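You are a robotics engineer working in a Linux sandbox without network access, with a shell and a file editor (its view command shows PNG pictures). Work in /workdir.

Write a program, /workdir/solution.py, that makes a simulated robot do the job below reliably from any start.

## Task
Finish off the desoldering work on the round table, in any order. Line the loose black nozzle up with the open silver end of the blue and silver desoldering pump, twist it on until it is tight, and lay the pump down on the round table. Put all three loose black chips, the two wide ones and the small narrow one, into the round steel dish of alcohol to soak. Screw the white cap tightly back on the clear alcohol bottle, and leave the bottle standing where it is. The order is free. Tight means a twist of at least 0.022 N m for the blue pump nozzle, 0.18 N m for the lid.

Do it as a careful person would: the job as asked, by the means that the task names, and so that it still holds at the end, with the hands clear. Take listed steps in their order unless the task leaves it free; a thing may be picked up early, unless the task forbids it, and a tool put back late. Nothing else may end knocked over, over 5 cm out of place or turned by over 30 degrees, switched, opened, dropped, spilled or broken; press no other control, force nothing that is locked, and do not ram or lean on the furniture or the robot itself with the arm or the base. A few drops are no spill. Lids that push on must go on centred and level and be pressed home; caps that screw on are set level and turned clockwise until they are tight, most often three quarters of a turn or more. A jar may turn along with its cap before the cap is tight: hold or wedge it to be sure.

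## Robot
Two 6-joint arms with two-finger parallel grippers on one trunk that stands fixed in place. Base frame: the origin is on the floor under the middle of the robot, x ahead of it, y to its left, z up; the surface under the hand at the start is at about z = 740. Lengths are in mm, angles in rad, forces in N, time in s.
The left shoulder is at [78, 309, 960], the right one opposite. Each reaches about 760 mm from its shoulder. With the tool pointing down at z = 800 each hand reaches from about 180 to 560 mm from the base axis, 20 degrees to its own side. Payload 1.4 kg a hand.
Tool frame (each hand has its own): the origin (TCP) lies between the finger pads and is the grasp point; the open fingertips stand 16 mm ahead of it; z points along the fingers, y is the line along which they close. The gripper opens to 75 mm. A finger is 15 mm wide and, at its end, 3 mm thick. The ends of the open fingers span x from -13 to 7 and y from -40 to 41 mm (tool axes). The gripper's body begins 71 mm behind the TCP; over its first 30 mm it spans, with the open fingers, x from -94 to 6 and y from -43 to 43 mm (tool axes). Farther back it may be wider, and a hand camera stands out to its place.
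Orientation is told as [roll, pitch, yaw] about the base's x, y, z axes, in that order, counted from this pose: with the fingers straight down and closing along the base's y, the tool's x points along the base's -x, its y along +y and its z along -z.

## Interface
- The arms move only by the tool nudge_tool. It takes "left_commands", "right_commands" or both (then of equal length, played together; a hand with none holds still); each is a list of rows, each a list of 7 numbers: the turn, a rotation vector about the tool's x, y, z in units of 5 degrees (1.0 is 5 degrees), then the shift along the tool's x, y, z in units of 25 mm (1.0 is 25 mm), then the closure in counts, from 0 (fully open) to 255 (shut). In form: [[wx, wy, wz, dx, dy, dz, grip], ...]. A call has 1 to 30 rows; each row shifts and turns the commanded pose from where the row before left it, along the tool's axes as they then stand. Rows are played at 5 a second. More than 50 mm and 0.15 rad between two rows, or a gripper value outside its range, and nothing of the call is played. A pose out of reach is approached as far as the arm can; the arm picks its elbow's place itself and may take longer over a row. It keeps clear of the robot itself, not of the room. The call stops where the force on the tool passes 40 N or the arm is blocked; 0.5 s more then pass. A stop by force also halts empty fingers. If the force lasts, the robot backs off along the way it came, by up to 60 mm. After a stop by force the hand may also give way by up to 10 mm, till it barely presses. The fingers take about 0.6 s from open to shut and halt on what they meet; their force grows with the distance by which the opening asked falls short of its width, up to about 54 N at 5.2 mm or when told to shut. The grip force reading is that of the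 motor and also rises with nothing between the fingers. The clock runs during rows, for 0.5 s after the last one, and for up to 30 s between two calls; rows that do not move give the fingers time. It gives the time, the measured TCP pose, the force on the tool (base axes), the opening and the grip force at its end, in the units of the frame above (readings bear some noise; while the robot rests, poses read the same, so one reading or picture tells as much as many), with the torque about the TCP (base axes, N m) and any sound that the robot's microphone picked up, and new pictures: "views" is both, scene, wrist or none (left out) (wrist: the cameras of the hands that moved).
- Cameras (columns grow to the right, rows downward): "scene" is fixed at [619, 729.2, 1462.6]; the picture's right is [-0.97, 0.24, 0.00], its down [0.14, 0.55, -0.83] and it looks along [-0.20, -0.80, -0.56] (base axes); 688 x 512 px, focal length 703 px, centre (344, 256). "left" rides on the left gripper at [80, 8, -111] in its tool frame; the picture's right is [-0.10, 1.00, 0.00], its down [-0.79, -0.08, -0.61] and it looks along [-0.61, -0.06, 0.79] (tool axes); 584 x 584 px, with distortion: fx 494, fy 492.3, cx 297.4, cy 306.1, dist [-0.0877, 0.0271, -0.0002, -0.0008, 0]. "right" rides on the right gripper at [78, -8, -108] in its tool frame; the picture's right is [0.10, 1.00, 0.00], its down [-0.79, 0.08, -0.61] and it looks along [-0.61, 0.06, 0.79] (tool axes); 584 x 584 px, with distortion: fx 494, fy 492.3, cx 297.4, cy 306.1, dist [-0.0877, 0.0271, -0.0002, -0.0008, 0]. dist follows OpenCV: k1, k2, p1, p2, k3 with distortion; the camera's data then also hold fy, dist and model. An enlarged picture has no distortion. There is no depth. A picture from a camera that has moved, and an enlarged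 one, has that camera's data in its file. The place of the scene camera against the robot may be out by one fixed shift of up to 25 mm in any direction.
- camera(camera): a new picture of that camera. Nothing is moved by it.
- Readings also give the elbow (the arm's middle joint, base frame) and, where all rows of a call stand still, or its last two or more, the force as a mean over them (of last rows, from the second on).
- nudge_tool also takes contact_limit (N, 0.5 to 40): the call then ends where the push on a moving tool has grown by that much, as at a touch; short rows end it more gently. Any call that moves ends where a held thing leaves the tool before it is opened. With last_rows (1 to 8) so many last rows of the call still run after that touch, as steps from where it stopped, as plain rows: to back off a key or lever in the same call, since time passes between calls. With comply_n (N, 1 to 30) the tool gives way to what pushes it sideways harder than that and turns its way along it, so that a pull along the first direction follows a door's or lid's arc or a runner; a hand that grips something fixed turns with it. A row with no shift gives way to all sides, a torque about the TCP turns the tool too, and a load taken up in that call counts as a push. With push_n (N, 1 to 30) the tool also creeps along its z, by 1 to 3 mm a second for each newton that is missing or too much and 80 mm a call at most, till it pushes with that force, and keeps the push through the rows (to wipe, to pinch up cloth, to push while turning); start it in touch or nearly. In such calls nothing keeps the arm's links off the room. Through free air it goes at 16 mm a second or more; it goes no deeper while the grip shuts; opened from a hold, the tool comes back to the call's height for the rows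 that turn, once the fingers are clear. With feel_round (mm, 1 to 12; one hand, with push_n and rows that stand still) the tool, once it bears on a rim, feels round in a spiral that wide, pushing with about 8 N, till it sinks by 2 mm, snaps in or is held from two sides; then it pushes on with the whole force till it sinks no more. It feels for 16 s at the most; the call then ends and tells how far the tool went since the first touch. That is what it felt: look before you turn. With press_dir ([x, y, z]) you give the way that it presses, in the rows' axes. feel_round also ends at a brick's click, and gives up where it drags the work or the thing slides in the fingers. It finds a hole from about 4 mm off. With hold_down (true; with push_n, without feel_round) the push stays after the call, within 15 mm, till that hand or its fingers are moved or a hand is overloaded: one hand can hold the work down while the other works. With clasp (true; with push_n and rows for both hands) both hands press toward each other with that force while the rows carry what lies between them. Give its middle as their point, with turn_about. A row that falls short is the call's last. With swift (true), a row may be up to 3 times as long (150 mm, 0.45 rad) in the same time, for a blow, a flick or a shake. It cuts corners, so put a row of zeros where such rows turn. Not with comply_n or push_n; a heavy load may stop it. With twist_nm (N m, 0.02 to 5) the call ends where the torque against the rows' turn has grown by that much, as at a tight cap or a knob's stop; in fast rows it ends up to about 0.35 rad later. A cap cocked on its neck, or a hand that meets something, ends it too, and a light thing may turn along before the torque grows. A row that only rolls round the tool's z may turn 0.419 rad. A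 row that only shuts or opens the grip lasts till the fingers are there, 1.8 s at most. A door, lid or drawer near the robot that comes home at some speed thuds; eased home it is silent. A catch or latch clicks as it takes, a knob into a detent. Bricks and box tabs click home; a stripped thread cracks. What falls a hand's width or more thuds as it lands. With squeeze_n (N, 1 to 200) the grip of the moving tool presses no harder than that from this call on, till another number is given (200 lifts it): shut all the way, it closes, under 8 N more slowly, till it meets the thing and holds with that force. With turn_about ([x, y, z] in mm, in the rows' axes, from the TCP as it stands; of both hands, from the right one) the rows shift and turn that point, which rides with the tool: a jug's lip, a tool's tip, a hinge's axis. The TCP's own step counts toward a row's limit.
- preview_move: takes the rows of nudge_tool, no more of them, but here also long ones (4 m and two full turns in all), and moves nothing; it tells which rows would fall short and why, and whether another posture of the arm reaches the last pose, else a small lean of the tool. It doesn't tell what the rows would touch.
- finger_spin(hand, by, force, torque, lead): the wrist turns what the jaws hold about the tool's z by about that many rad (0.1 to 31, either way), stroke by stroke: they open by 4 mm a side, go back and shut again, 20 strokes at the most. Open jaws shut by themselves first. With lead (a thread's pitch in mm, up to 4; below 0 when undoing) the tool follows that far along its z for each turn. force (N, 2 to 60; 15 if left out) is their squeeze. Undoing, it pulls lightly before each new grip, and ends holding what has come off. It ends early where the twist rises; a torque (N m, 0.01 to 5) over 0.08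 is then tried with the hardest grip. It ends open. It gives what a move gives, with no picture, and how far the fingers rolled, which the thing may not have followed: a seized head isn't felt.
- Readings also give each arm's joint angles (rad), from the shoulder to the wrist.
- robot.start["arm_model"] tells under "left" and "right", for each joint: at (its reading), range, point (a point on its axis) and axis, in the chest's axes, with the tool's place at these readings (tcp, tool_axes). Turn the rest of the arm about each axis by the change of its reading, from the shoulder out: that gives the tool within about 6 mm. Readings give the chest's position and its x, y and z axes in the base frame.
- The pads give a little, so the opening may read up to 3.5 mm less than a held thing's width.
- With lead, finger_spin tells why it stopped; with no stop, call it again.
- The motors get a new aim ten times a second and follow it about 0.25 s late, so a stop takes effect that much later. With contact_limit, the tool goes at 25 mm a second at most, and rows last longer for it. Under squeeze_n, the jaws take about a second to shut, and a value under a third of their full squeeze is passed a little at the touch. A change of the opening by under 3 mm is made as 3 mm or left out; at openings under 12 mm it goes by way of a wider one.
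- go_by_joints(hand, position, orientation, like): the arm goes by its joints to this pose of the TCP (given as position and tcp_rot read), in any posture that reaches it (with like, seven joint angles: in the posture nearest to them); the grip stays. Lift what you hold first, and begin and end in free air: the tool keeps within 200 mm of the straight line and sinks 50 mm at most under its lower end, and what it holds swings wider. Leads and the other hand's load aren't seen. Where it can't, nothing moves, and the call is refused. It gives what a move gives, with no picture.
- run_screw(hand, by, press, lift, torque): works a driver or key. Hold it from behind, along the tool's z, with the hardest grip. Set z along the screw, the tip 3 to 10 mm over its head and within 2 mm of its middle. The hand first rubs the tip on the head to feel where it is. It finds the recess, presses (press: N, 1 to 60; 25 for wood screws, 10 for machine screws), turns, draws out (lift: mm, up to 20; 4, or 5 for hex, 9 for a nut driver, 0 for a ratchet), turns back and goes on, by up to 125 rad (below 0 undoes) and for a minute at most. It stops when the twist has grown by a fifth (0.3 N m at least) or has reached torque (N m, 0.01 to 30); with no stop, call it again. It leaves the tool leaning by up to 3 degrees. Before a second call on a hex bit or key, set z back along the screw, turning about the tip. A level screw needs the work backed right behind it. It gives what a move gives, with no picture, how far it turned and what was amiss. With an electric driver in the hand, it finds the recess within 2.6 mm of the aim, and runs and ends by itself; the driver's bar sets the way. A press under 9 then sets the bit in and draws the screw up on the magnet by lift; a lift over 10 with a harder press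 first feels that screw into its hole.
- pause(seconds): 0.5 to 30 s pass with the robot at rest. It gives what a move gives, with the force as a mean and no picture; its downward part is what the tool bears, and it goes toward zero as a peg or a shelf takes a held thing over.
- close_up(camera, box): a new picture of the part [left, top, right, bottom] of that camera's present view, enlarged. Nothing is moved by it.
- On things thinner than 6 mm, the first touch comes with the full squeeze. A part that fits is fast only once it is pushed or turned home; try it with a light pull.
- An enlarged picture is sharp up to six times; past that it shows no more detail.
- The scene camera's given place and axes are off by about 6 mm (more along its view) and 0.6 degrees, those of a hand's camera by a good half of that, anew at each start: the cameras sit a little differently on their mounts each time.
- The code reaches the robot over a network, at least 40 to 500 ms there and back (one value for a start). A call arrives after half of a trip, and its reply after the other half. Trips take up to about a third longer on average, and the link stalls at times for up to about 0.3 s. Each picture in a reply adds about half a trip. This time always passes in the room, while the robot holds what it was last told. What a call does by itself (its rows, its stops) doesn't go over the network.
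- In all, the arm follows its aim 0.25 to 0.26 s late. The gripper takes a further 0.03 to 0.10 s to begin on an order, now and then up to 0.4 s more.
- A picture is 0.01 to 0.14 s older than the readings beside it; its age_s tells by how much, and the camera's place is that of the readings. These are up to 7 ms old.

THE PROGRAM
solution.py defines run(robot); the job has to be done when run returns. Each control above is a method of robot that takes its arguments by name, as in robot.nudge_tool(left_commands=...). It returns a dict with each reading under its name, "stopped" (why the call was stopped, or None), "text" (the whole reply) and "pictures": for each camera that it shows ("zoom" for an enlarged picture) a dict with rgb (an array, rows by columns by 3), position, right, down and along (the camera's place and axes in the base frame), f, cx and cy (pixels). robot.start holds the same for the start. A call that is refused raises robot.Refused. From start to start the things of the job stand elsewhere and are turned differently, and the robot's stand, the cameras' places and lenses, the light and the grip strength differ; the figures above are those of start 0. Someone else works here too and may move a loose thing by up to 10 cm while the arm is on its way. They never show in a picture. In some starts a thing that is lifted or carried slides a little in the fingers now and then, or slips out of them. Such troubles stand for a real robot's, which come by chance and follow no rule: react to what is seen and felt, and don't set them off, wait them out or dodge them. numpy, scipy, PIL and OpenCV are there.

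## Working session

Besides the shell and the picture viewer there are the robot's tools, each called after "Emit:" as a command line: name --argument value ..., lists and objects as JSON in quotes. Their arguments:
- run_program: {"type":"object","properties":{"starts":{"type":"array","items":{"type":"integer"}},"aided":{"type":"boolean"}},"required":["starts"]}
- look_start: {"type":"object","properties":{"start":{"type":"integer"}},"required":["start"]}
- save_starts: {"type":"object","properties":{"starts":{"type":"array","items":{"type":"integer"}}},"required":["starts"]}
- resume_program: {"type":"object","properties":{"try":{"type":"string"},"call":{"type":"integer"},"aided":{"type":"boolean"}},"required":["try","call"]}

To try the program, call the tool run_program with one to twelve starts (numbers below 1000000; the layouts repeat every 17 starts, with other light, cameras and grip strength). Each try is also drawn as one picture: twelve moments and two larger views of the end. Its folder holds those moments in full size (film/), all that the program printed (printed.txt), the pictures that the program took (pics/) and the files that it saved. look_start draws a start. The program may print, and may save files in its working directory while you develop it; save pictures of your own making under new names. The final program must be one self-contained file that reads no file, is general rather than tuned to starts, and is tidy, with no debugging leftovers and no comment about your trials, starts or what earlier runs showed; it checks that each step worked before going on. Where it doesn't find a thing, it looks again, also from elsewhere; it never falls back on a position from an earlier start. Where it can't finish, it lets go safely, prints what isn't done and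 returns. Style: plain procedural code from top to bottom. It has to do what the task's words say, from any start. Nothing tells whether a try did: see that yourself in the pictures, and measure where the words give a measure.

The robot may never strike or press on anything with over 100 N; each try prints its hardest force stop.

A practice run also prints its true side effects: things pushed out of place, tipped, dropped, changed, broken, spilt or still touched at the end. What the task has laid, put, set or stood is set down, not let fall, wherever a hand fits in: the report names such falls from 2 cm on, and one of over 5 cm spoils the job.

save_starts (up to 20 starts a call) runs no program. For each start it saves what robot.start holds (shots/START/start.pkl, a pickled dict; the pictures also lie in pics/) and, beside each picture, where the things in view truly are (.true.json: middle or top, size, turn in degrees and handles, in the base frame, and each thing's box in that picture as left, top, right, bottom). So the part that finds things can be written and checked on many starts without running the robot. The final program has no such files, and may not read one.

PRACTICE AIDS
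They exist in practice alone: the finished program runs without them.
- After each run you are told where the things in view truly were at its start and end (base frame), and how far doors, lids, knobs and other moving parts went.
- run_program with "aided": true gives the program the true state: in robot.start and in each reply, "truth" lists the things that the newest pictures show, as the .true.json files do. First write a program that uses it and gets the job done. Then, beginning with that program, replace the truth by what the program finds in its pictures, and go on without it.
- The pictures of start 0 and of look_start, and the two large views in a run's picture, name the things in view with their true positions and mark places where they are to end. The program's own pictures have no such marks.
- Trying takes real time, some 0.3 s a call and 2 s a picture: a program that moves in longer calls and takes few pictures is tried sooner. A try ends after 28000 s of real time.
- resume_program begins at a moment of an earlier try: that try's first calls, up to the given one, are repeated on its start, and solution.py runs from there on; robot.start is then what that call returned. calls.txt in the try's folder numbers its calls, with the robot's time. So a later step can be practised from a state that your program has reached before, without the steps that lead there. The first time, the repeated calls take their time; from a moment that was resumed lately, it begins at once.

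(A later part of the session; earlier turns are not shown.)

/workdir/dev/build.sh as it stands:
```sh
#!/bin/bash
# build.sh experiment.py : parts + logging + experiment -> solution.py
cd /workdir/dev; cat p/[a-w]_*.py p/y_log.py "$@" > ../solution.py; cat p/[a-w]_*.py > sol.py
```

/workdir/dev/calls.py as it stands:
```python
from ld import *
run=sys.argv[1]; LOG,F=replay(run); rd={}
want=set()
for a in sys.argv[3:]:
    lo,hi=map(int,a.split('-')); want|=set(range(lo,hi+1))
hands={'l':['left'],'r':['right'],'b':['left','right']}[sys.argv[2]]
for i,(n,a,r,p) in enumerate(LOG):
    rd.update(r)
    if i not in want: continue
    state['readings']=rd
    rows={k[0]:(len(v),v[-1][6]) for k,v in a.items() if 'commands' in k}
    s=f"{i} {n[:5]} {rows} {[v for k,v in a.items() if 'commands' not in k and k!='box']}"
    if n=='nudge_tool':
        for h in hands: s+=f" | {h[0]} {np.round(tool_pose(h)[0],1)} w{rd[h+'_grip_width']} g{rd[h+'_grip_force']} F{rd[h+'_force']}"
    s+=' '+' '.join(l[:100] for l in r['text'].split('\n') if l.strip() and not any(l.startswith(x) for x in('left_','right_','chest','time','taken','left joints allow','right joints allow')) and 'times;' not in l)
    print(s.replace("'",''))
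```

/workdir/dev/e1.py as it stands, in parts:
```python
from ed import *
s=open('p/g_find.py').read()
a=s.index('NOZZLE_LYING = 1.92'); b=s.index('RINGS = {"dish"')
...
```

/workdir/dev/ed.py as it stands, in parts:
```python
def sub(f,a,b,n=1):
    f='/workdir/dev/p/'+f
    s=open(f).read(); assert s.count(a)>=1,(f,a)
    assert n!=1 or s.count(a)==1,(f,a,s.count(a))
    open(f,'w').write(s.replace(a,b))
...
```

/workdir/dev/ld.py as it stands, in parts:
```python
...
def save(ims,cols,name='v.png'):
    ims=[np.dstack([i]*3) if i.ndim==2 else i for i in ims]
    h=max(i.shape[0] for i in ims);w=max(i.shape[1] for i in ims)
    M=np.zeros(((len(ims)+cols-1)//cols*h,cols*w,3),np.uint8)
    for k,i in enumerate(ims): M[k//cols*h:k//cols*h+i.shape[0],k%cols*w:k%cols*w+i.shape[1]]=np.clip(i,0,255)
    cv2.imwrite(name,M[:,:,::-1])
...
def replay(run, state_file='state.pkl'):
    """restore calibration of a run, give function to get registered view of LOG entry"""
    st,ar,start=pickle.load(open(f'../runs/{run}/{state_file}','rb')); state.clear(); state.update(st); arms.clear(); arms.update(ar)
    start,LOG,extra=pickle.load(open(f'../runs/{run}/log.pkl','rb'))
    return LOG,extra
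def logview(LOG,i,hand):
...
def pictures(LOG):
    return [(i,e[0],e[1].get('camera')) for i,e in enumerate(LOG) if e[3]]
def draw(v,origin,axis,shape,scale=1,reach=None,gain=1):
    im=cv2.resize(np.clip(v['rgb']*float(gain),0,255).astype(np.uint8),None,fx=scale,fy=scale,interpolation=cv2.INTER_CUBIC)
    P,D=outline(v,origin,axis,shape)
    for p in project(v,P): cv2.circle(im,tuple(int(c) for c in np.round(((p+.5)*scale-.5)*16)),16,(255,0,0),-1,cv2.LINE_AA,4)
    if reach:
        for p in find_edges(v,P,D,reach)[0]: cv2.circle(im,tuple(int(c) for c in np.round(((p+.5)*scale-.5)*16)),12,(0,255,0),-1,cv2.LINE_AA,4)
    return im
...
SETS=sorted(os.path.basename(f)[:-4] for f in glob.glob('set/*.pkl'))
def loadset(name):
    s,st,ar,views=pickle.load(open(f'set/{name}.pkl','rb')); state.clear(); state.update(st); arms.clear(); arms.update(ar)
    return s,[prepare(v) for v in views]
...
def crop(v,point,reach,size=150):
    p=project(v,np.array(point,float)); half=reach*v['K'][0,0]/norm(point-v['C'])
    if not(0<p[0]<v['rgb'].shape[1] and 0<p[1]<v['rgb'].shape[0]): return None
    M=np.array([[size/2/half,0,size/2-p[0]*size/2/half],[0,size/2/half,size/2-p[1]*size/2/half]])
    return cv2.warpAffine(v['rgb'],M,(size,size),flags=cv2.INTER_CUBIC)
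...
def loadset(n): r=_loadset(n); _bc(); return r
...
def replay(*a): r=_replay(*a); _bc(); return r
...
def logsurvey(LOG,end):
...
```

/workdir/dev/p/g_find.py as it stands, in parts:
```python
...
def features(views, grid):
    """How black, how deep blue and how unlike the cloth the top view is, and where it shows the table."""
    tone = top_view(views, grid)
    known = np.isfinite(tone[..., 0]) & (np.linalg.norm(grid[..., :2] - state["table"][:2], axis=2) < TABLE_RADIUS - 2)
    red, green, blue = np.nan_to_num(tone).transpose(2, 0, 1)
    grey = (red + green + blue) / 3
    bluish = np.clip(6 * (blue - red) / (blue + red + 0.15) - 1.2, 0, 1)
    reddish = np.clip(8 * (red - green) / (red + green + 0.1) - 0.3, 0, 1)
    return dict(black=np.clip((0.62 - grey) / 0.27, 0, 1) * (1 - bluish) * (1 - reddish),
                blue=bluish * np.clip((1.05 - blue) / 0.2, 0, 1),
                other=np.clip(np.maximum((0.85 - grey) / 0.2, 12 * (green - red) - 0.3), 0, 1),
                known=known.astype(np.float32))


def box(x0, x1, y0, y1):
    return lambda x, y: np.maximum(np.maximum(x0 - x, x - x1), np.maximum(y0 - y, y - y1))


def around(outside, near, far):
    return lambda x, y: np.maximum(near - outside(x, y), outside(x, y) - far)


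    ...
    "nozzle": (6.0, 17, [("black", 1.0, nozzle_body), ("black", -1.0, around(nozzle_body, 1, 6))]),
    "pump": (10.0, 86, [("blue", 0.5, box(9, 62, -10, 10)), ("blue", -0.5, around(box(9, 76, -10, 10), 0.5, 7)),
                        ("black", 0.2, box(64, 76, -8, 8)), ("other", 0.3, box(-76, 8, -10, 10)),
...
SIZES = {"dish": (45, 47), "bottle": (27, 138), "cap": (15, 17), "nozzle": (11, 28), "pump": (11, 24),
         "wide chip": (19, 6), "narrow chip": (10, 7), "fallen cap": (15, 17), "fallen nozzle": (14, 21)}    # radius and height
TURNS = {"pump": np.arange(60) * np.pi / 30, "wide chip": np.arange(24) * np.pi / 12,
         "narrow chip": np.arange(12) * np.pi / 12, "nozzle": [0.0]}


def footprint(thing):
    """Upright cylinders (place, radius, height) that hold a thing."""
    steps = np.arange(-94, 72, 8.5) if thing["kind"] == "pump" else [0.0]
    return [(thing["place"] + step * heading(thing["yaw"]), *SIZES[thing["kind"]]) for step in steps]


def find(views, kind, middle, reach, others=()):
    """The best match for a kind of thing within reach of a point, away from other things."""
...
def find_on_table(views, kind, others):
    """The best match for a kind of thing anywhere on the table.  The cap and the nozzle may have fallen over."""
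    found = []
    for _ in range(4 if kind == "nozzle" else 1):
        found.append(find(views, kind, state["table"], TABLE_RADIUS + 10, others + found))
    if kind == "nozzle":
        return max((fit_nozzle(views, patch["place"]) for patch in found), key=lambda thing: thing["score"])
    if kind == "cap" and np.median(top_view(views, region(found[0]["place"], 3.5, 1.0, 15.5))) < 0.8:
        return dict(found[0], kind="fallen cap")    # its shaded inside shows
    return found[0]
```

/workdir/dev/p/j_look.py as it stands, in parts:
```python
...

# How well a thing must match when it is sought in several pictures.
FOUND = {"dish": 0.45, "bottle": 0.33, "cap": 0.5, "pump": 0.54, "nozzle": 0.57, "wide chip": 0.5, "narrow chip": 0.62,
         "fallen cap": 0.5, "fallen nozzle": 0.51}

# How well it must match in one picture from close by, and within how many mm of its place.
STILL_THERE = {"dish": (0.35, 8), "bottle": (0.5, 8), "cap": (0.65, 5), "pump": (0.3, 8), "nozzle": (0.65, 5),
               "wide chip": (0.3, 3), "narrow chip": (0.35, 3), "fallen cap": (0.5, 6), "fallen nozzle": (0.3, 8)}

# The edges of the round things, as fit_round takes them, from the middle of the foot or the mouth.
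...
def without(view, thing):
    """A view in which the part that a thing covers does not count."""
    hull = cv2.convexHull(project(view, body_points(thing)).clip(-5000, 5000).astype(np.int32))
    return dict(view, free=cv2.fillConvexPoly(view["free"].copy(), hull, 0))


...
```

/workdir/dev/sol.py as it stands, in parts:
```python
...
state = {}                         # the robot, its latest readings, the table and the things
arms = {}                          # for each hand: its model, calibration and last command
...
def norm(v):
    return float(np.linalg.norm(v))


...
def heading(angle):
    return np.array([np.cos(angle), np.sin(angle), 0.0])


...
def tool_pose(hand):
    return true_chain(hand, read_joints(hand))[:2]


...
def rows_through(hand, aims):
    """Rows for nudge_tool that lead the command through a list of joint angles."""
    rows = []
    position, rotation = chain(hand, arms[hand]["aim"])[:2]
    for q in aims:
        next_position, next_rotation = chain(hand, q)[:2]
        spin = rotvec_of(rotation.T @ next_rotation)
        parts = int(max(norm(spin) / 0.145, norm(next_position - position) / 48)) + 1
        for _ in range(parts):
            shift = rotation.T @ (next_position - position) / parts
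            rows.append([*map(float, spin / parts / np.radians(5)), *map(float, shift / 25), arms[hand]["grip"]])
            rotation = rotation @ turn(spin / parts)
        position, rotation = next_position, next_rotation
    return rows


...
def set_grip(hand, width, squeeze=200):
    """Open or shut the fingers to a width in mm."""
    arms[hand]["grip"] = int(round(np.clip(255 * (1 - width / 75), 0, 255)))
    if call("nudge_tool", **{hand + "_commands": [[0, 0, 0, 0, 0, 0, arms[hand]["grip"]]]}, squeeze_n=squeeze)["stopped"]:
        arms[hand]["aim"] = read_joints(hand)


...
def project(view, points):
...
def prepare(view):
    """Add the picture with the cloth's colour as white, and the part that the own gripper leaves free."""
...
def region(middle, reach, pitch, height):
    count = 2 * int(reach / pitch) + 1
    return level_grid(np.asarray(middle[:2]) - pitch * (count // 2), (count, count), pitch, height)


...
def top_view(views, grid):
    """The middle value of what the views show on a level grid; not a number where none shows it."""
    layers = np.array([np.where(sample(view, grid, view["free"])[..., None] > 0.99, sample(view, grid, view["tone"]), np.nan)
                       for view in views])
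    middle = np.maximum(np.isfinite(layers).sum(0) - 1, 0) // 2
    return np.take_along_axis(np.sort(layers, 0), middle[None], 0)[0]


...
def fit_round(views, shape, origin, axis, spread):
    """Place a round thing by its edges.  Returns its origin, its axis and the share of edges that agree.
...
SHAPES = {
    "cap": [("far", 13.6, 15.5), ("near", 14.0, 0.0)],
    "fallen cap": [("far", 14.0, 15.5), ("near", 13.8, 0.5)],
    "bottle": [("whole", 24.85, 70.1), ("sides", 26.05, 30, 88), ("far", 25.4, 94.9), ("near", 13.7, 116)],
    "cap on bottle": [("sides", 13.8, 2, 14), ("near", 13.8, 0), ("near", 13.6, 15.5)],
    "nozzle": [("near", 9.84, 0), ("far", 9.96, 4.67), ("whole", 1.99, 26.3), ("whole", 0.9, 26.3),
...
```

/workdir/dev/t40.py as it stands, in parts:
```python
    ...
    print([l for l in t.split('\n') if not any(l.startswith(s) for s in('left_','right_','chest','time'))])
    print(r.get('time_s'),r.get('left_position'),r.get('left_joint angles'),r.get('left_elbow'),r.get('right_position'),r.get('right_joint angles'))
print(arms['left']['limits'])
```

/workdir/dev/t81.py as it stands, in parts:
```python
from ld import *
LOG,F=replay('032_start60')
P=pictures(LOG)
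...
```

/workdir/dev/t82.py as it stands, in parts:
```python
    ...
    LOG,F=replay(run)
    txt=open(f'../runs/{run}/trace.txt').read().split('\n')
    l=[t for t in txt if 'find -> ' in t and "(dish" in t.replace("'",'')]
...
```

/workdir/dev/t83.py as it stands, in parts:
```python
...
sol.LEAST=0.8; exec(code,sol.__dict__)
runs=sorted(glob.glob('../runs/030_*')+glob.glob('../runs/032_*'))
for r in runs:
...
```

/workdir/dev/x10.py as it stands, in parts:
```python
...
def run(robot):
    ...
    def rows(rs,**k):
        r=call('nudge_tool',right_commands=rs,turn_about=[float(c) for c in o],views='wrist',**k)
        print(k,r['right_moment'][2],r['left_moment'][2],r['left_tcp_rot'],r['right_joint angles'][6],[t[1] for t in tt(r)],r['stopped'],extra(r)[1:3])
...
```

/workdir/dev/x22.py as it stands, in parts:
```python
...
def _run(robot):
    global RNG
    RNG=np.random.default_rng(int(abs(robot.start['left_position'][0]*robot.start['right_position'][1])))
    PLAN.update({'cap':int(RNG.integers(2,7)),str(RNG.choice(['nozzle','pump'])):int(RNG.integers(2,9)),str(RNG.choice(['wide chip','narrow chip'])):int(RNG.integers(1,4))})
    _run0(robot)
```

```bash
cd /workdir/dev; cat > t84.py <<'E'
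from ld import *
LOG,F=replay('032_start60')
ims=[]
for n,views,shape,origin,axis,spread,r in F:
    if shape==SHAPES['cap on bottle']:
        v=views[0]
        print(n,origin,r,v['C'],norm(v['C']-r[0]))
        ims.append(draw(v,r[0],r[1],shape,1,None,1.2))
save(ims[:6],3)
E
python3 t84.py
```

```text
524 [418.45 188.12 862.  ] (array([420.05, 187.01, 865.  ]), array([0.01, 0.01, 1.  ]), 0.9305555555555556) [505.24  26.82 871.29] 181.53945535892603
527 [420.05 187.01 865.  ] (array([419.99, 189.55, 870.13]), array([-0., -0.,  1.]), 0.8611111111111112) [483.17  68.42 847.08] 138.54410874701827
634 [419.75 187.93 862.  ] (array([419.72, 187.2 , 864.71]), array([0.01, 0.01, 1.  ]), 0.9444444444444444) [505.33  24.31 870.43] 184.10386473739834
637 [419.72 187.2  864.71] (array([417.84, 188.07, 863.98]), array([0.01, 0.01, 1.  ]), 0.9027777777777778) [482.31  69.66 851.39] 135.41317651266488
647 [417.84 188.07 863.98] (array([417.96, 190.38, 862.15]), array([0.01, 0.  , 1.  ]), 0.9027777777777778) [479.92  70.55 845.43] 135.92993499543212
658 [417.96 190.38 862.15] (array([419.1 , 189.7 , 863.51]), array([0.01, 0.01, 1.  ]), 0.9305555555555556) [482.74  74.36 852.66] 132.17443781780187
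666 [419.1  189.7  863.51] (array([420.36, 189.5 , 861.52]), array([0.  , 0.01, 1.  ]), 0.9166666666666666) [485.79  74.04 854.3 ] 132.9043363810776
675 [420.36 189.5  861.52] (array([417.99, 192.3 , 862.05]), array([-0.  ,  0.01,  1.  ]), 0.8888888888888888) [481.24  71.67 846.11] 137.13960474832226
```

View /workdir/dev/v.png

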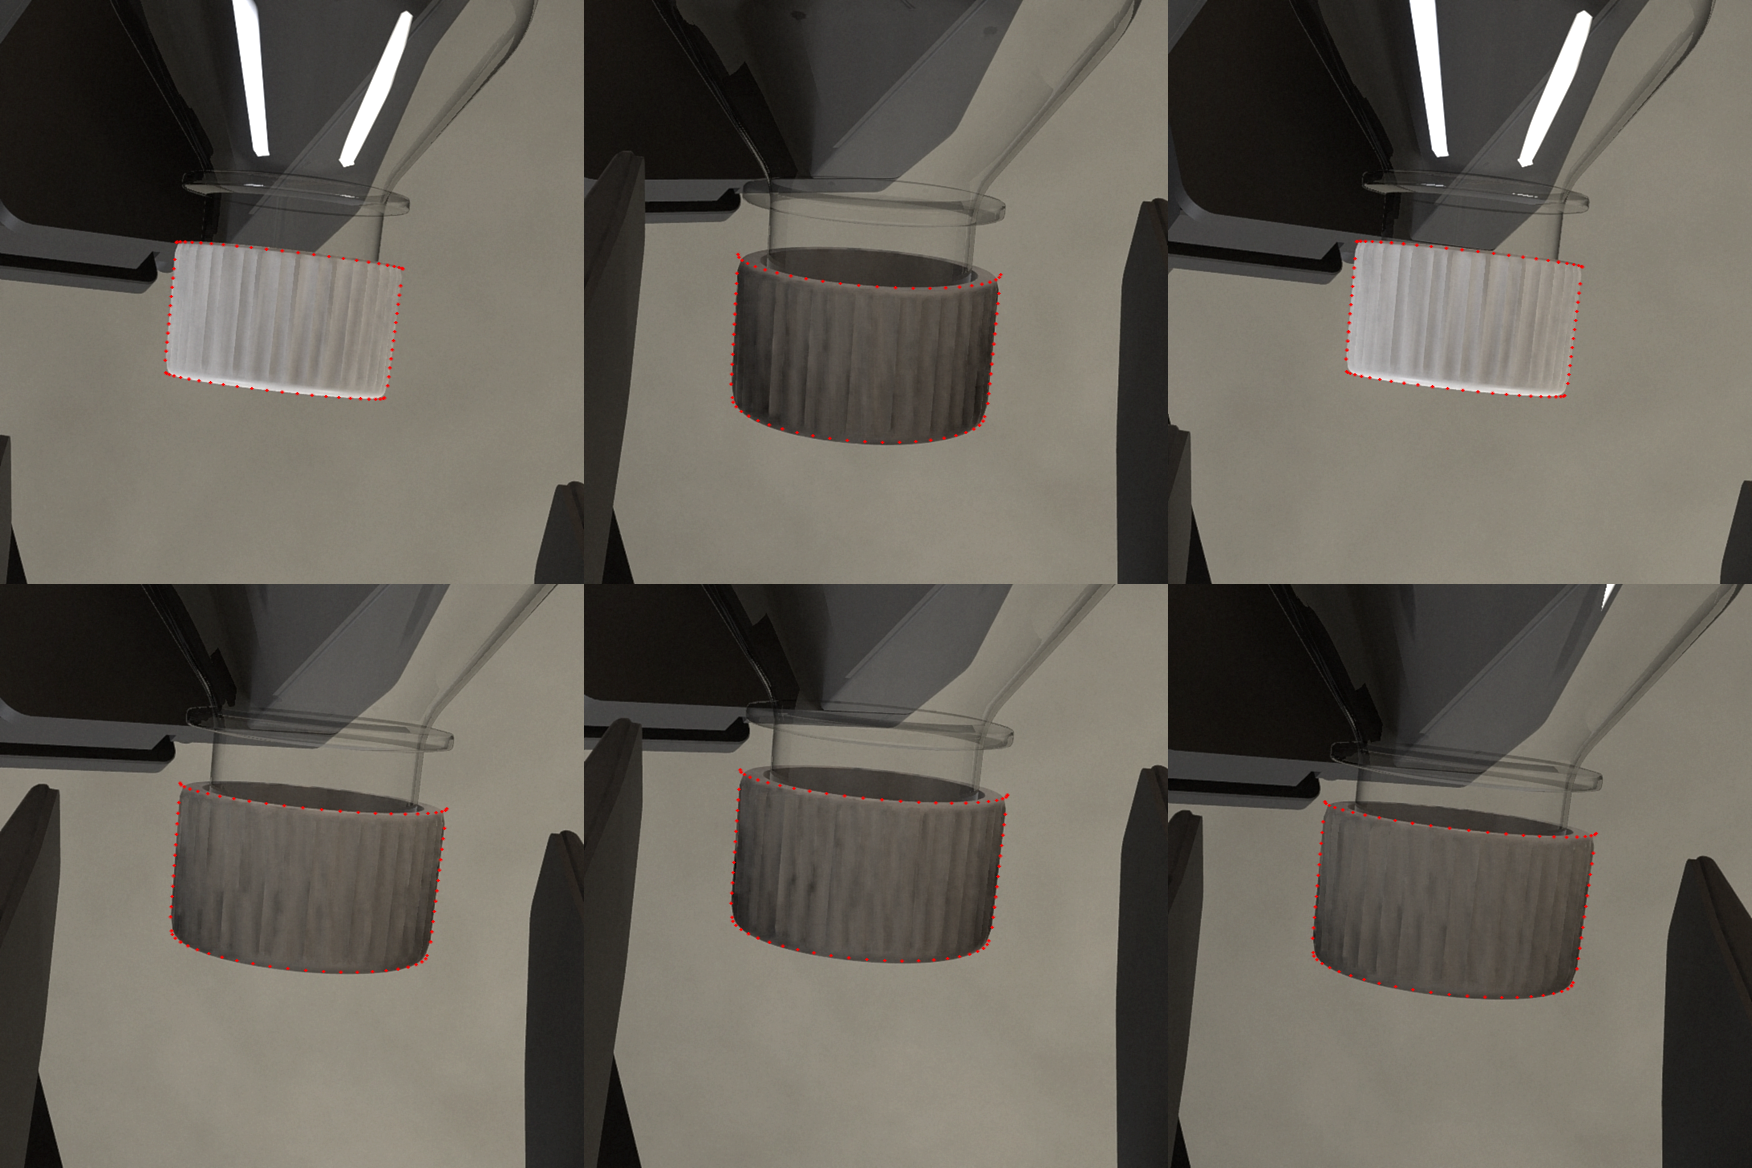

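```bash
cd /workdir/dev; python3 calls.py 032_start60 r 520-536 | cut -c1-250; echo;  python3 calls.py 032_start60 r 630-644 | cut -c1-250
```

```text
520 nudge {r: (5, 0)} [] | r [442.1 142.3 898.7] w74.9 g0.0 F[4.6, 2.4, 1.2] 
521 nudge {r: (1, 68)} [200] | r [441.4 142.3 897. ] w55.1 g0.1 F[1.1, 0.6, -0.2] 
522 camer {} [right] 
523 close {} [right] 
524 nudge {r: (7, 68)} [] | r [420.  184.2 873.1] w55.1 g0.1 F[11.6, 7.0, 0.9] 
525 camer {} [right] 
526 close {} [right] 
527 nudge {r: (2, 68)} [] | r [421.6 188.  889.6] w55.1 g0.0 F[-4.1, -4.5, -0.5] 
528 nudge {r: (2, 68)} [] | r [419.1 186.2 871.5] w55.1 g0.1 F[-7.7, -6.0, -0.3] 
529 nudge {r: (2, 68)} [] | r [423.6 188.4 894. ] w55.1 g0.1 F[-5.7, -3.0, -1.2] 
530 nudge {r: (2, 68)} [] | r [419.5 186.7 874.6] w55.1 g0.1 F[-9.8, -6.7, -0.8] 
531 nudge {r: (1, 68)} [] | r [421.1 186.4 874. ] w55.1 g0.1 F[7.1, 5.4, -1.6] 
532 nudge {r: (1, 68)} [] | r [420.9 187.9 882.9] w55.1 g0.1 F[-9.7, -5.7, -1.5] 
533 nudge {r: (1, 255)} [38] | r [418.6 190.8 894.3] w0.0 g6.1 F[6.8, 5.3, -0.8] 
534 nudge {l: (1, 35)} [200] | r [418.5 190.8 893.9] w0.0 g6.3 F[2.5, 1.2, 0.4] 
535 nudge {r: (1, 204)} [200] | r [418.8 190.8 892.5] w14.9 g0.1 F[4.3, 1.7, 0.2] 
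536 nudge {r: (2, 204)} [] | r [419.4 192.4 932.1] w14.9 g0.0 F[-5.1, -4.5, -1.1] 

630 nudge {r: (5, 0)} [] | r [443.  140.1 896.1] w74.9 g0.1 F[8.1, 3.9, 1.4] 
631 nudge {r: (1, 68)} [200] | r [441.8 140.  896.1] w55.1 g0.0 F[-7.1, -2.9, 0.2] 
632 camer {} [right] 
633 close {} [right] 
634 nudge {r: (7, 68)} [] | r [419.2 185.4 877.8] w55.1 g0.0 F[1.8, 0.3, 1.5] 
635 camer {} [right] 
636 close {} [right] 
637 nudge {r: (1, 68)} [] | r [418.7 186.  872.5] w55.1 g0.2 F[-0.8, -1.8, -1.2] 
638 nudge {r: (1, 68)} [] | r [418.6 185.7 873. ] w55.1 g0.0 F[9.0, 5.1, -1.1] 
639 nudge {r: (1, 68)} [] | r [417.3 184.8 872.3] w55.1 g0.1 F[-4.4, -3.3, -0.2] 
640 nudge {r: (1, 255)} [38] | r [418.9 186.7 878.8] w26.4 g34.0 F[7.4, 3.4, 1.2] 
641 nudge {r: (12, 255)} [0.33, wrist] | r [414.4 187.  876.6] w26.4 g34.0 F[-2.1, -6.7, 2.3] 
642 nudge {r: (1, 68)} [200] | r [414.5 187.7 877.5] w55.4 g0.0 F[-2.3, -4.7, 1.9] 
643 nudge {r: (12, 68)} [] | r [420.6 185.2 877.1] w55.4 g0.0 F[-11.1, -6.8, 0.3] 
644 nudge {r: (1, 68)} [] | r [417.3 186.8 870.5] w55.4 g0.0 F[-11.1, -7.7, 0.2] 
```

```bash
cd /workdir/dev; cat > t85.py <<'E'
from ld import *
np.set_printoptions(precision=3,suppress=True,linewidth=200)
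LOG,F=replay('032_start60')
for i in list(range(520,535))+list(range(630,645)):
    name,a,r,p=LOG[i]
    if name!='nudge_tool': continue
    rows=np.array(a.get('right_commands',np.zeros((1,7))))
    print(i,r['time_s'],np.array(r['right_joint angles']),np.array(r['right_position']),'shift',(rows[:,3:6].sum(0)*25).round(1),'rot',(rows[:,:3].sum(0)*5).round(1))
print(LOG[527][2]['text'])
E
python3 t85.py
```

```text
520 1090.7 [ 0.635  1.124  0.     0.668  0.871  0.433 -1.117] [443.4 149.8 910.1] shift [-51.9  49.8 159.2] rot [-17.7  -8.5 -20.1]
521 1091.8 [ 0.635  1.14   0.     0.644  0.894  0.426 -1.121] [442.7 149.8 908.3] shift [0 0 0] rot [0 0 0]
524 1094.6 [ 0.717  1.166  0.     0.709  0.665  0.461 -0.948] [420.7 191.9 885.3] shift [ 5.2  2.7 53.2] rot [-0.4  0.4  1.4]
527 1096.5 [ 0.723  1.159  0.     0.663  0.693  0.466 -0.946] [422.  195.5 902. ] shift [-18.3  -3.7  -4.1] rot [ 0.6 -0.1 -1.2]
528 1097.6 [ 0.724  1.169  0.     0.702  0.663  0.475 -0.935] [419.8 194.  883.7] shift [15.7  2.4  5.6] rot [-0.4  0.6  1.1]
529 1098.7 [ 0.723  1.157  0.     0.644  0.707  0.475 -0.948] [424.  195.9 906.5] shift [-20.1  -4.4  -9.1] rot [ 0.6 -0.9 -2. ]
530 1099.9 [ 0.724  1.175  0.     0.681  0.684  0.473 -0.941] [420.1 194.4 886.8] shift [20.6  6.1 10.4] rot [-1.1  0.4  2. ]
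531 1100.8 [ 0.723  1.169  0.     0.695  0.667  0.475 -0.941] [421.7 194.1 886.3] shift [-16.   -4.9  -8.1] rot [ 1.  -0.5 -1.9]
532 1101.8 [ 0.724  1.166  0.     0.67   0.688  0.473 -0.942] [421.4 195.6 895.2] shift [-6.5  1.1  0.5] rot [-0.3 -0.2 -0.2]
533 1104.2 [ 0.726  1.157  0.     0.653  0.693  0.452 -0.942] [418.9 198.2 906.7] shift [0 0 0] rot [0 0 0]
534 1105.3 [ 0.726  1.159  0.     0.653  0.695  0.454 -0.942] [418.8 198.2 906.3] shift [0. 0. 0.] rot [0. 0. 0.]
630 1347.2 [ 0.63   1.126  0.     0.675  0.871  0.431 -1.121] [444.4 147.6 907.4] shift [-52.2  50.1 159.5] rot [-17.8  -8.4 -20.1]
631 1348.3 [ 0.632  1.133  0.     0.663  0.887  0.426 -1.124] [443.2 147.5 907.4] shift [0 0 0] rot [0 0 0]
634 1351.2 [ 0.721  1.154  0.     0.719  0.653  0.461 -0.941] [419.8 193.  890.1] shift [ 2.8  3.2 54.6] rot [-0.3  0.4  1.2]
637 1352.8 [ 0.724  1.147  0.     0.749  0.625  0.471 -0.934] [419.3 193.7 884.8] shift [-10.3  -1.1  -2.3] rot [ 0.7 -0.1 -1.2]
638 1353.7 [ 0.724  1.141  0.     0.759  0.618  0.473 -0.934] [419.2 193.4 885.3] shift [-3.5 -1.7 -2.4] rot [ 0.2  0.  -0.7]
639 1354.6 [ 0.724  1.14   0.     0.757  0.632  0.478 -0.937] [418.  192.6 884.5] shift [3.8 0.9 1.8] rot [-0.2  0.1  0.5]
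640 1356.8 [ 0.726  1.136  0.     0.744  0.634  0.48  -0.935] [419.5 194.4 891.2] shift [0 0 0] rot [0 0 0]
641 1359.9 [ 1.038  0.74   0.     1.635 -0.415  1.934  0.18 ] [414.2 199.  891.7] shift [1.4 4.2 6.2] rot [73.1  0.4 32.4]
642 1361.1 [ 1.038  0.742  0.     1.632 -0.415  1.936  0.18 ] [414.3 199.7 892.7] shift [0 0 0] rot [0 0 0]
643 1364.5 [ 0.723  1.14   0.     0.742  0.635  0.48  -0.941] [421.2 192.9 889.4] shift [ 2.2 -8.2 -2.6] rot [-73.   -0.3 -32.4]
644 1365.8 [ 0.728  1.143  0.     0.761  0.614  0.476 -0.93 ] [417.9 194.6 882.8] shift [1.6 4.2 6.2] rot [-0.7 -0.1  0.5]
time_s: 1096.5
left_position: [422.8, 199.6, 820.4]
left_tcp_rot: [0.005, 0.995, 1.443]
left_force: [-0.1, 0.1, 0.2]
left_moment: [-0.07, 0.08, 0.05]
left_grip_width: 49.8
left_grip_force: 27.0
left_joint angles: [-0.159, 0.951, 0.0, 1.609, 1.0, 0.639, 1.068]
left_elbow: [291.9, 337.0, 1113.0]
right_position: [422.0, 195.5, 902.0]
right_tcp_rot: [-0.143, -1.196, 2.159]
right_force: [-4.1, -4.5, -0.5]
right_moment: [0.08, -0.05, 0.06]
right_grip_width: 55.1
right_grip_force: 0.0
right_joint angles: [0.723, 1.159, 0.0, 0.663, 0.693, 0.466, -0.946]
right_elbow: [256.1, -127.0, 1066.0]
right joints allow a turn about the tool's z of: [0.175, -1.047]
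chest position: [-0.0, -0.0, 960.2]
chest axes: [[1.0, 0.0, 0.0], [0.0, 1.0, 0.0], [0.0, 0.0, 1.0]]
```

```bash
cd /workdir/dev; cat > t86.py <<'E'
from ld import *
for r in sorted(glob.glob('../runs/028_*')+glob.glob('../runs/030_*')+glob.glob('../runs/032_*')):
    run=os.path.basename(r)
    LOG,F=replay(run)
    out=[]
    fits=[(n,r[0]) for n,views,shape,origin,axis,spread,r in F if shape==SHAPES['cap on bottle']]
    last=None
    for i,(name,a,rd,p) in enumerate(LOG):
        if name=='nudge_tool' and a.get('squeeze_n')==38:
            h='right' if 'right_commands' in a else 'left'
            state['readings']=rd
            arms[h]['fix']=(np.zeros(3),np.zeros(3))
            P,R=tool_pose(h)
            n,foot=[f for f in fits if f[0]<=i][-1]
            tip=P+R@[0,0,0]
            out.append(f"e{rd[h+'_joint angles'][3]:.2f} n{i-n} dz{P[2]-foot[2]-11:+.0f} w{rd[h+'_grip_width']:.0f}")
    print(run,' | '.join(out))
E
python3 t86.py
```

```text
028_start108 e0.67 n1 dz-0 w27 | e0.64 n0 dz-1 w27 | e0.66 n3 dz+3 w27 | e0.69 n1 dz+0 w27 | e0.75 n3 dz+0 w27
028_start110 e0.84 n3 dz+1 w27 | e0.82 n1 dz-0 w27 | e0.79 n0 dz-1 w27 | e0.80 n3 dz+7 w26 | e0.82 n0 dz+0 w27
028_start113 e1.13 n0 dz-1 w27 | e1.10 n1 dz-0 w27 | e1.12 n0 dz+2 w27 | e1.11 n0 dz+0 w27 | e1.14 n3 dz-1 w27
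028_start118 e0.66 n1 dz+1 w27 | e0.62 n0 dz+1 w27 | e0.63 n1 dz-3 w27 | e0.68 n0 dz-5 w27 | e0.65 n0 dz+1 w27
028_start122 e0.82 n3 dz+3 w27 | e0.80 n1 dz+2 w27 | e0.81 n3 dz-0 w27 | e0.83 n2 dz-3 w27 | e0.88 n3 dz-1 w27
028_start127 e0.84 n2 dz-4 w27 | e0.82 n1 dz-1 w27 | e0.85 n2 dz-1 w27 | e0.86 n3 dz+3 w27 | e0.90 n3 dz+4 w27
030_start36 e0.70 n3 dz+2 w26 | e0.68 n1 dz+0 w27 | e0.70 n0 dz-3 w27 | e0.72 n0 dz-1 w27 | e0.72 n2 dz+6 w27
030_start43 e0.74 n2 dz-0 w27 | e0.71 n1 dz-7 w27 | e0.77 n2 dz-0 w27 | e0.71 n4 dz+4 w26 | e0.73 n5 dz-1 w27
030_start44 e0.94 n4 dz+1 w27 | e0.92 n1 dz+0 w27 | e0.92 n0 dz+2 w27 | e0.94 n2 dz+0 w27 | e0.92 n0 dz+1 w26
030_start46 e0.82 n1 dz-2 w27 | e0.81 n3 dz+2 w27 | e0.79 n1 dz+0 w27 | e0.81 n0 dz-4 w27 | e0.83 n2 dz+2 w27
030_start47 e0.74 n2 dz+1 w27 | e0.75 n3 dz-1 w27 | e0.73 n1 dz-2 w27 | e0.72 n0 dz+0 w27 | e0.75 n3 dz-5 w27 | e0.77 n3 dz-2 w27 | e0.76 n3 dz-2 w27
030_start48 e1.07 n1 dz-0 w27 | e1.07 n1 dz-1 w27 | e1.06 n1 dz+2 w27 | e1.06 n0 dz-1 w27 | e1.06 n2 dz+6 w26
030_start49 e1.15 n0 dz-0 w27 | e1.16 n1 dz-1 w27 | e1.16 n1 dz+0 w27 | e1.16 n0 dz+1 w27 | e1.14 n0 dz+1 w27
030_start52 e1.01 n1 dz+0 w27 | e1.03 n0 dz+1 w27 | e1.03 n2 dz+0 w27 | e1.02 n0 dz-0 w27 | e1.05 n2 dz+1 w27
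030_start55 e1.19 n1 dz-1 w27 | e1.17 n1 dz-0 w27 | e1.16 n1 dz-0 w27 | e1.16 n0 dz-1 w27 | e1.19 n2 dz-2 w27
030_start56 e0.71 n1 dz-0 w27 | e0.71 n1 dz+1 w27 | e0.68 n1 dz+1 w26 | e0.68 n1 dz-6 w27 | e0.71 n3 dz+5 w27
032_start57 e0.71 n2 dz+2 w22
032_start58 e0.63 n3 dz+2 w27 | e0.64 n2 dz-1 w27 | e0.71 n2 dz-1 w27 | e0.64 n3 dz-1 w27 | e0.69 n3 dz+1 w27
032_start59 e0.81 n1 dz-2 w27 | e0.80 n1 dz+2 w27 | e0.83 n1 dz-4 w27 | e0.79 n0 dz+1 w27 | e0.87 n3 dz-1 w27
032_start60 e0.65 n6 dz+13 w0 | e0.74 n3 dz+4 w26 | e0.74 n4 dz-1 w27 | e0.70 n1 dz-1 w27 | e0.70 n2 dz+6 w26 | e0.72 n1 dz-3 w27
032_start61 e0.96 n3 dz-3 w27 | e0.93 n0 dz+1 w27 | e0.94 n3 dz-1 w27 | e0.95 n2 dz-3 w27 | e0.94 n0 dz+1 w27
032_start62 
```

```bash
cd /workdir/dev; cat > t87.py <<'E'
from ld import *
import collections
rng=np.random.default_rng(0)
res=collections.defaultdict(list)
for r in sorted(glob.glob('../runs/030_*')+glob.glob('../runs/032_*')):
    run=os.path.basename(r)
    LOG,F=replay(run)
    seen=collections.Counter()
    for n,views,shape,origin,axis,spread,rr in F:
        kind=[k for k,s in SHAPES.items() if s==shape]
        if not kind or abs(spread[2]-0.01)>1e-6: continue
        kind=kind[0]; seen[kind]+=1
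        if seen[kind]>2: continue
        # the whole picture before the zoom
        c=[p for p in pictures(LOG) if p[0]<n and p[1]=='camera'][-1]
        v=logview(LOG,c[0],c[2]); v=prepare(dict(v,C=views[0]['C'],R=views[0]['R']))
        z=prepare(views[0]); z=dict(z,free=np.ones_like(z['free']))
        res[kind,'pos'].append(rr[2])
        for k in range(3):
            off=rng.uniform(12,22)*heading(rng.uniform(0,7))
            p,_,s=fit_round([z],shape,origin+off,axis,spread)
            res[kind,'near'].append(s)
            off=rng.uniform(40,60)*heading(rng.uniform(0,7))
            pix=project(v,origin+off)
            if 40<pix[0]<540 and 40<pix[1]<330:
                p,_,s=fit_round([v],shape,origin+off,axis,spread)
                res[kind,'far'].append(s)
for k in sorted(res): print(k,len(res[k]),np.percentile(res[k],[0,10,50,90,100]))
E
python3 t87.py
```

```text
('bottle', 'far') 50 [0.1  0.13 0.2  0.27 0.28]
('bottle', 'near') 90 [0.13 0.19 0.26 0.38 0.47]
('bottle', 'pos') 30 [0.6  0.68 0.75 0.81 0.89]
('cap', 'far') 90 [0.   0.04 0.19 0.33 0.38]
('cap', 'near') 96 [0.02 0.06 0.25 0.48 0.69]
('cap', 'pos') 32 [0.67 0.83 0.98 1.   1.  ]
('nozzle', 'far') 78 [0.   0.08 0.23 0.35 0.69]
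('nozzle', 'near') 96 [0.06 0.16 0.33 0.49 0.62]
('nozzle', 'pos') 32 [0.93 0.94 0.96 0.97 0.98]
```

```bash
cd /workdir/dev; cat > t88.py <<'E'
from ld import *
run='032_start57'
LOG,F=replay(run)
txt=open(f'../runs/{run}/trace.txt').read().replace("'",'').split('\n')
ends=[int(t[1:].split()[0]) for t in txt if 'find -> (bottle' in t]
print(ends); print([t for t in txt if 'find -> (cap' in t or 'find -> (bottle' in t][:8])
views=logsurvey(LOG,ends[1])
xy=np.array([362,210,754.])
ims=[c for c in (crop(v,xy,45,200) for v in views) if c is not None]
g=region(xy,50,0.5,14.0)
ims.append(np.nan_to_num(top_view(views,g))*150)
save(ims,6)
E
python3 t88.py
```

```text
[27, 77, 121, 225, 270, 472, 516, 567]
['[27 54.8] find -> (bottle, [418.9,192.6,740.0], 0.0, 0.54) ', '[27 54.8] find -> (cap, [293.4,104.6,740.0], 0.0, 0.87) ', '[77 171.7] find -> (bottle, [419.0,192.7,740.0], 0.0, 0.55) ', '[77 171.7] find -> (cap, [439.3,-42.3,740.0], 0.0, 0.37) ', '[121 275.9] find -> (bottle, [419.0,192.8,740.0], 0.0, 0.54) ', '[121 275.9] find -> (cap, [439.2,-39.4,740.0], 0.0, 0.36) ', '[225 479.8] find -> (bottle, [419.0,192.7,740.0], 0.0, 0.54) ', '[225 479.8] find -> (cap, [366.2,207.0,740.0], 0.0, 0.35) ']
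```

View /workdir/dev/v.png

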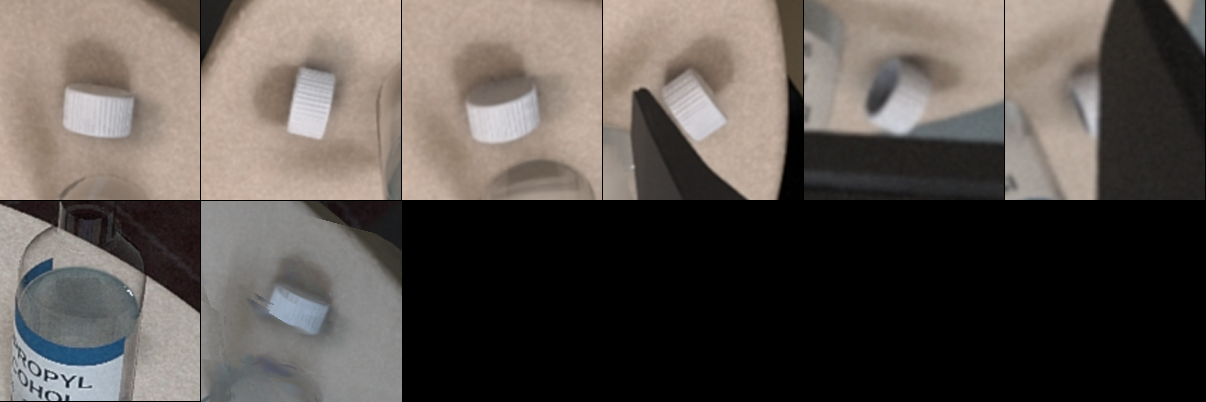

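```bash
cd /workdir/dev; cat ed.py; cat t57.py; cat > e10.py <<'E'
from ed import *
sub('p/g_find.py','''"""How black, how deep blue and how unlike the cloth the top view is, and where it shows the table."""''','''"""How black, deep blue, white and unlike the cloth the top view is, and where it shows the table."""''')
sub('p/g_find.py','''                other=np.clip(''','''                white=np.clip(8 * (blue - red) - 0.6, 0, 1) * np.clip((grey - 0.8) / 0.15, 0, 1),
                other=np.clip(''')
sub('p/g_find.py','''    "pump": (10.0, 86,''','''    "rolled cap": (22.0, 24, [("white", 1.0, box(-7, 7, -11, 11)), ("white", -1.5, around(box(-8, 8, -14, 14), 2, 8))]),
    "pump": (10.0, 86,''')
sub('p/g_find.py','''"fallen cap": (15, 17), "fallen nozzle": (14, 21)}    # radius and height''','''"fallen cap": (15, 17), "rolled cap": (16, 29),
         "fallen nozzle": (14, 21)}    # radius and height; a fallen cap lies upside down, a rolled one on its side''')
sub('p/g_find.py','''"narrow chip": np.arange(12) * np.pi / 12, "nozzle"''','''"narrow chip": np.arange(12) * np.pi / 12, "rolled cap": np.arange(12) * np.pi / 12, "nozzle"''')
sub('p/g_find.py','''    if kind == "cap" and np.median(''','''    if kind == "cap" and found[0]["score"] < FOUND["cap"]:
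        return find_on_table(views, "rolled cap", others)
    if kind == "cap" and np.median(''')
sub('p/j_look.py','''# How well a thing must match when it is sought in several pictures.
FOUND = {"dish": 0.45, "bottle": 0.33, "cap": 0.5, "pump": 0.54, "nozzle": 0.57, "wide chip": 0.5, "narrow chip": 0.62,
         "fallen cap": 0.5, "fallen nozzle": 0.51}

# How well it must match in one picture from close by, and within how many mm of its place.
STILL_THERE = {"dish": (0.35, 8), "bottle": (0.5, 8), "cap": (0.65, 5), "pump": (0.3, 8), "nozzle": (0.65, 5),
               "wide chip": (0.3, 3), "narrow chip": (0.35, 3), "fallen cap": (0.5, 6), "fallen nozzle": (0.3, 8)}
''','''# How well a thing must match in one picture from close by, and within how many mm of its place.
STILL_THERE = {"dish": (0.33, 8), "bottle": (0.48, 8), "cap": (0.52, 5), "pump": (0.25, 8), "nozzle": (0.65, 5),
               "wide chip": (0.3, 3), "narrow chip": (0.35, 3), "fallen cap": (0.5, 6), "rolled cap": (0.3, 8),
               "fallen nozzle": (0.3, 8)}
''')
sub('p/g_find.py','''def footprint(thing):''','''def footprint(thing):''')
sub('p/g_find.py','''"nozzle": [0.0]}
''','''"nozzle": [0.0]}

# How well a thing must match when it is sought in several pictures.
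FOUND = {"dish": 0.45, "bottle": 0.33, "cap": 0.5, "pump": 0.54, "nozzle": 0.57, "wide chip": 0.5, "narrow chip": 0.62,
         "fallen cap": 0.5, "rolled cap": 0.65, "fallen nozzle": 0.51}
''')
E
python3 e10.py; ./build.sh; cat > t89.py <<'E'
from ld import *
import re
def best(views):
    state['things']=[]
    for kind in ('dish','bottle'):
        t=find_on_table(views,kind,state['things']); state['things'].append(t); views=[without(v,t) for v in views]
    cap=find(views,'cap',state['table'],293)
    others=state['things']+([cap] if cap['score']>0.5 else [])
    r=find_on_table(views,'rolled cap',others)
    return f"cap {cap['score']:.2f} rolled {r['score']:.2f} {r['place'][:2]} {r['yaw']:.2f}"
if sys.argv[1]=='0':
    for n in SETS[::2]:
        s,views=loadset(n); print(n,best(views),flush=True)
else:
  for run in ('032_start57','032_start60','032_start59'):
    LOG,F=replay(run)
    txt=open(f'../runs/{run}/trace.txt').read().replace("'",'').split('\n')
    ends=[int(t[1:].split()[0]) for t in txt if 'find -> (bottle' in t]
    for e in ends[1:4]+ends[-1:]: print(run,e,best(logsurvey(LOG,e)),flush=True)
E
(python3 t89.py 0 > o0.txt & python3 t89.py 1 > o1.txt; wait); cat o0.txt o1.txt
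```

```text
def sub(f,a,b,n=1):
    f='/workdir/dev/p/'+f
    s=open(f).read(); assert s.count(a)>=1,(f,a)
    assert n!=1 or s.count(a)==1,(f,a,s.count(a))
    open(f,'w').write(s.replace(a,b))
def func(f,name,text):
    """replace a top-level function"""
    import re
    f='/workdir/dev/p/'+f
    s=open(f).read(); a=s.index('def '+name+'('); m=re.search(r'\n\n\n(?=\S)|\n\n\n\Z|\n*\Z',s[a:]); b=a+m.start()
    open(f,'w').write(s[:a]+text.strip('\n')+s[b:])
from fake import *
import sol
def report(name,s,views):
    state['sought']=list(KINDS); t0=time.time(); find_all(views); T=truth(s); o=[]
    tt=[(k,np.array(T[n]['centre'][:2]),np.radians(T[n]['yaw']+(90 if k=='pump' else 0))) for n,k in NAMES.items()]
    A=[];B=[];Y=[]
    for t in state['things']:
        k,p,y=min((e for e in tt if e[0]==t['kind']),key=lambda e:norm(e[1]-t['place'][:2])); A.append(t['place'][:2]); B.append(p); Y.append(y)
    A=np.array(A);B=np.array(B); M=np.c_[A,np.ones(len(A))]; sh=np.median(B-A,0)
    for t,a,b,y in zip(state['things'],A,B,Y):
        per=np.pi if t['kind']=='narrow chip' else 2*np.pi
        e=np.degrees((t['yaw']-y+per/2)%per-per/2) if t['kind'] in TURNS and t['kind']!='nozzle' else 0
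        o.append(f"{t['kind'][:2]} {t['score']:.2f} {norm(a+sh-b):.0f}/{e:.0f}"+('!!' if abs(e)>8 or norm(a+sh-b)>9 else ''))
    print(name,len(state['things']),' | '.join(o),f'{time.time()-t0:.0f}s',flush=True)
jobs=[('s',n) for n in SETS]+[('c',s) for s in STARTS]
if len(sys.argv)>2: jobs=[j for j in jobs if any(a in str(j[1]) for a in sys.argv[2:] if j[0]=='s') or str(j[1]) in sys.argv[2:]]
for k,n in jobs[int(sys.argv[1])::2]:
    if k=='s': s,views=loadset(n)
    else: a,b=loadp(n); s,views=n,a+b
    report(n,s,views)Traceback (most recent call last):
  File "/workdir/dev/e10.py", line 2, in <module>
    sub('p/g_find.py','''"""How black, how deep blue and how unlike the cloth the top view is, and where it shows the table."""''','''"""How black, deep blue, white and unlike the cloth the top view is, and where it shows the table."""''')
    ~~~^^^^^^^^^^^^^^^^^^^^^^^^^^^^^^^^^^^^^^^^^^^^^^^^^^^^^^^^^^^^^^^^^^^^^^^^^^^^^^^^^^^^^^^^^^^^^^^^^^^^^^^^^^^^^^^^^^^^^^^^^^^^^^^^^^^^^^^^^^^^^^^^^^^^^^^^^^^^^^^^^^^^^^^^^^^^^^^^^^^^^^^^^^^^^^^^^^^^^^^^^^^^^^^^^^^^^^^^^^^^^^^^^^^^^^^^
  File "/workdir/dev/ed.py", line 3, in sub
    s=open(f).read(); assert s.count(a)>=1,(f,a)
      ~~~~^^^
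FileNotFoundError: [Errno 2] No such file or directory: '/workdir/dev/p/p/g_find.py'
Traceback (most recent call last):
  File "/workdir/dev/t89.py", line 13, in <module>
    s,views=loadset(n); print(n,best(views),flush=True)
                                ~~~~^^^^^^^
  File "/workdir/dev/t89.py", line 9, in best
    r=find_on_table(views,'rolled cap',others)
  File "/workdir/dev/sol.py", line 848, in find_on_table
    found.append(find(views, kind, state["table"], TABLE_RADIUS + 10, others + found))
                 ~~~~^^^^^^^^^^^^^^^^^^^^^^^^^^^^^^^^^^^^^^^^^^^^^^^^^^^^^^^^^^^^^^^^
  File "/workdir/dev/sol.py", line 811, in find
    return refine_flat(views, find_flat(views, kind, middle, reach, 2.5 if kind == "pump" else 1.5, TURNS[kind], taken))
                                                                                                    ~~~~~^^^^^^
KeyError: 'rolled cap'
Traceback (most recent call last):
  File "/workdir/dev/t89.py", line 19, in <module>
    for e in ends[1:4]+ends[-1:]: print(run,e,best(logsurvey(LOG,e)),flush=True)
                                              ~~~~^^^^^^^^^^^^^^^^^^
  File "/workdir/dev/t89.py", line 9, in best
    r=find_on_table(views,'rolled cap',others)
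  File "/workdir/dev/sol.py", line 848, in find_on_table
    found.append(find(views, kind, state["table"], TABLE_RADIUS + 10, others + found))
                 ~~~~^^^^^^^^^^^^^^^^^^^^^^^^^^^^^^^^^^^^^^^^^^^^^^^^^^^^^^^^^^^^^^^^
  File "/workdir/dev/sol.py", line 811, in find
    return refine_flat(views, find_flat(views, kind, middle, reach, 2.5 if kind == "pump" else 1.5, TURNS[kind], taken))
                                                                                                    ~~~~~^^^^^^
KeyError: 'rolled cap'
```

```bash
cd /workdir/dev; sed -i "s#sub('p/#sub('#" e10.py; python3 e10.py && ./build.sh; (python3 t89.py 0 > o0.txt & python3 t89.py 1 > o1.txt; wait); cat o0.txt o1.txt
```

```text
021_start17 cap 0.84 rolled 0.44 [751.32  86.54] 0.71
021_start30 cap 0.84 rolled 0.46 [615.99 257.29] 2.44
022_start25 cap 0.87 rolled 0.44 [723.29 173.34] 0.97
022_start31 cap 0.59 rolled 0.37 [512.06 -25.91] 0.87
024_start20 cap 0.83 rolled 0.57 [617.54 264.74] 2.09
024_start25 cap 0.87 rolled 0.47 [723.1  173.84] 0.93
024_start30 cap 0.84 rolled 0.46 [610.02 253.67] 2.50
025_start33 cap 0.86 rolled 0.47 [800.19 117.58] 0.64
025_start35 cap 0.85 rolled 0.52 [662.64 242.82] 2.62
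025_start41 cap 0.85 rolled 0.52 [684.78 211.84] 0.56
028_start110 cap 0.84 rolled 0.39 [731.84 180.38] 1.01
028_start118 cap 0.84 rolled 0.42 [721.97 187.65] 0.97
028_start127 cap 0.86 rolled 0.42 [689.16 199.18] 2.66
029_start2 cap 0.85 rolled 0.59 [591.88 225.06] 0.79
029_start9 cap 0.87 rolled 0.62 [607.99 252.67] 2.58
030_start43 cap 0.79 rolled 0.57 [619.2  261.05] 2.54
030_start46 cap 0.85 rolled 0.64 [640.55 179.78] 0.83
030_start48 cap 0.85 rolled 0.53 [543.88 192.33] 2.36
030_start52 cap 0.85 rolled 0.40 [699.09 217.46] 1.05
030_start56 cap 0.86 rolled 0.49 [735.69 163.3 ] 0.44
032_start57 77 cap 0.37 rolled 0.98 [366.21 208.05] 2.76
032_start57 121 cap 0.36 rolled 0.98 [366.27 207.99] 2.76
032_start57 225 cap 0.35 rolled 0.98 [366.22 207.95] 2.76
032_start57 567 cap 0.35 rolled 0.98 [366.26 207.98] 2.76
032_start60 73 cap 0.88 rolled 0.47 [620.08 262.61] 2.62
032_start60 199 cap 0.88 rolled 0.46 [620.66 262.89] 2.58
032_start60 228 cap 0.88 rolled 0.46 [619.66 262.13] 2.62
032_start60 826 cap 0.34 rolled 0.46 [619.89 262.57] 2.62
032_start59 118 cap 0.85 rolled 0.39 [813.77 110.01] 0.75
032_start59 225 cap 0.85 rolled 0.47 [675.39 169.44] 1.31
032_start59 514 cap 0.35 rolled 0.39 [811.09 113.04] 0.87
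032_start59 514 cap 0.35 rolled 0.39 [811.09 113.04] 0.87
```

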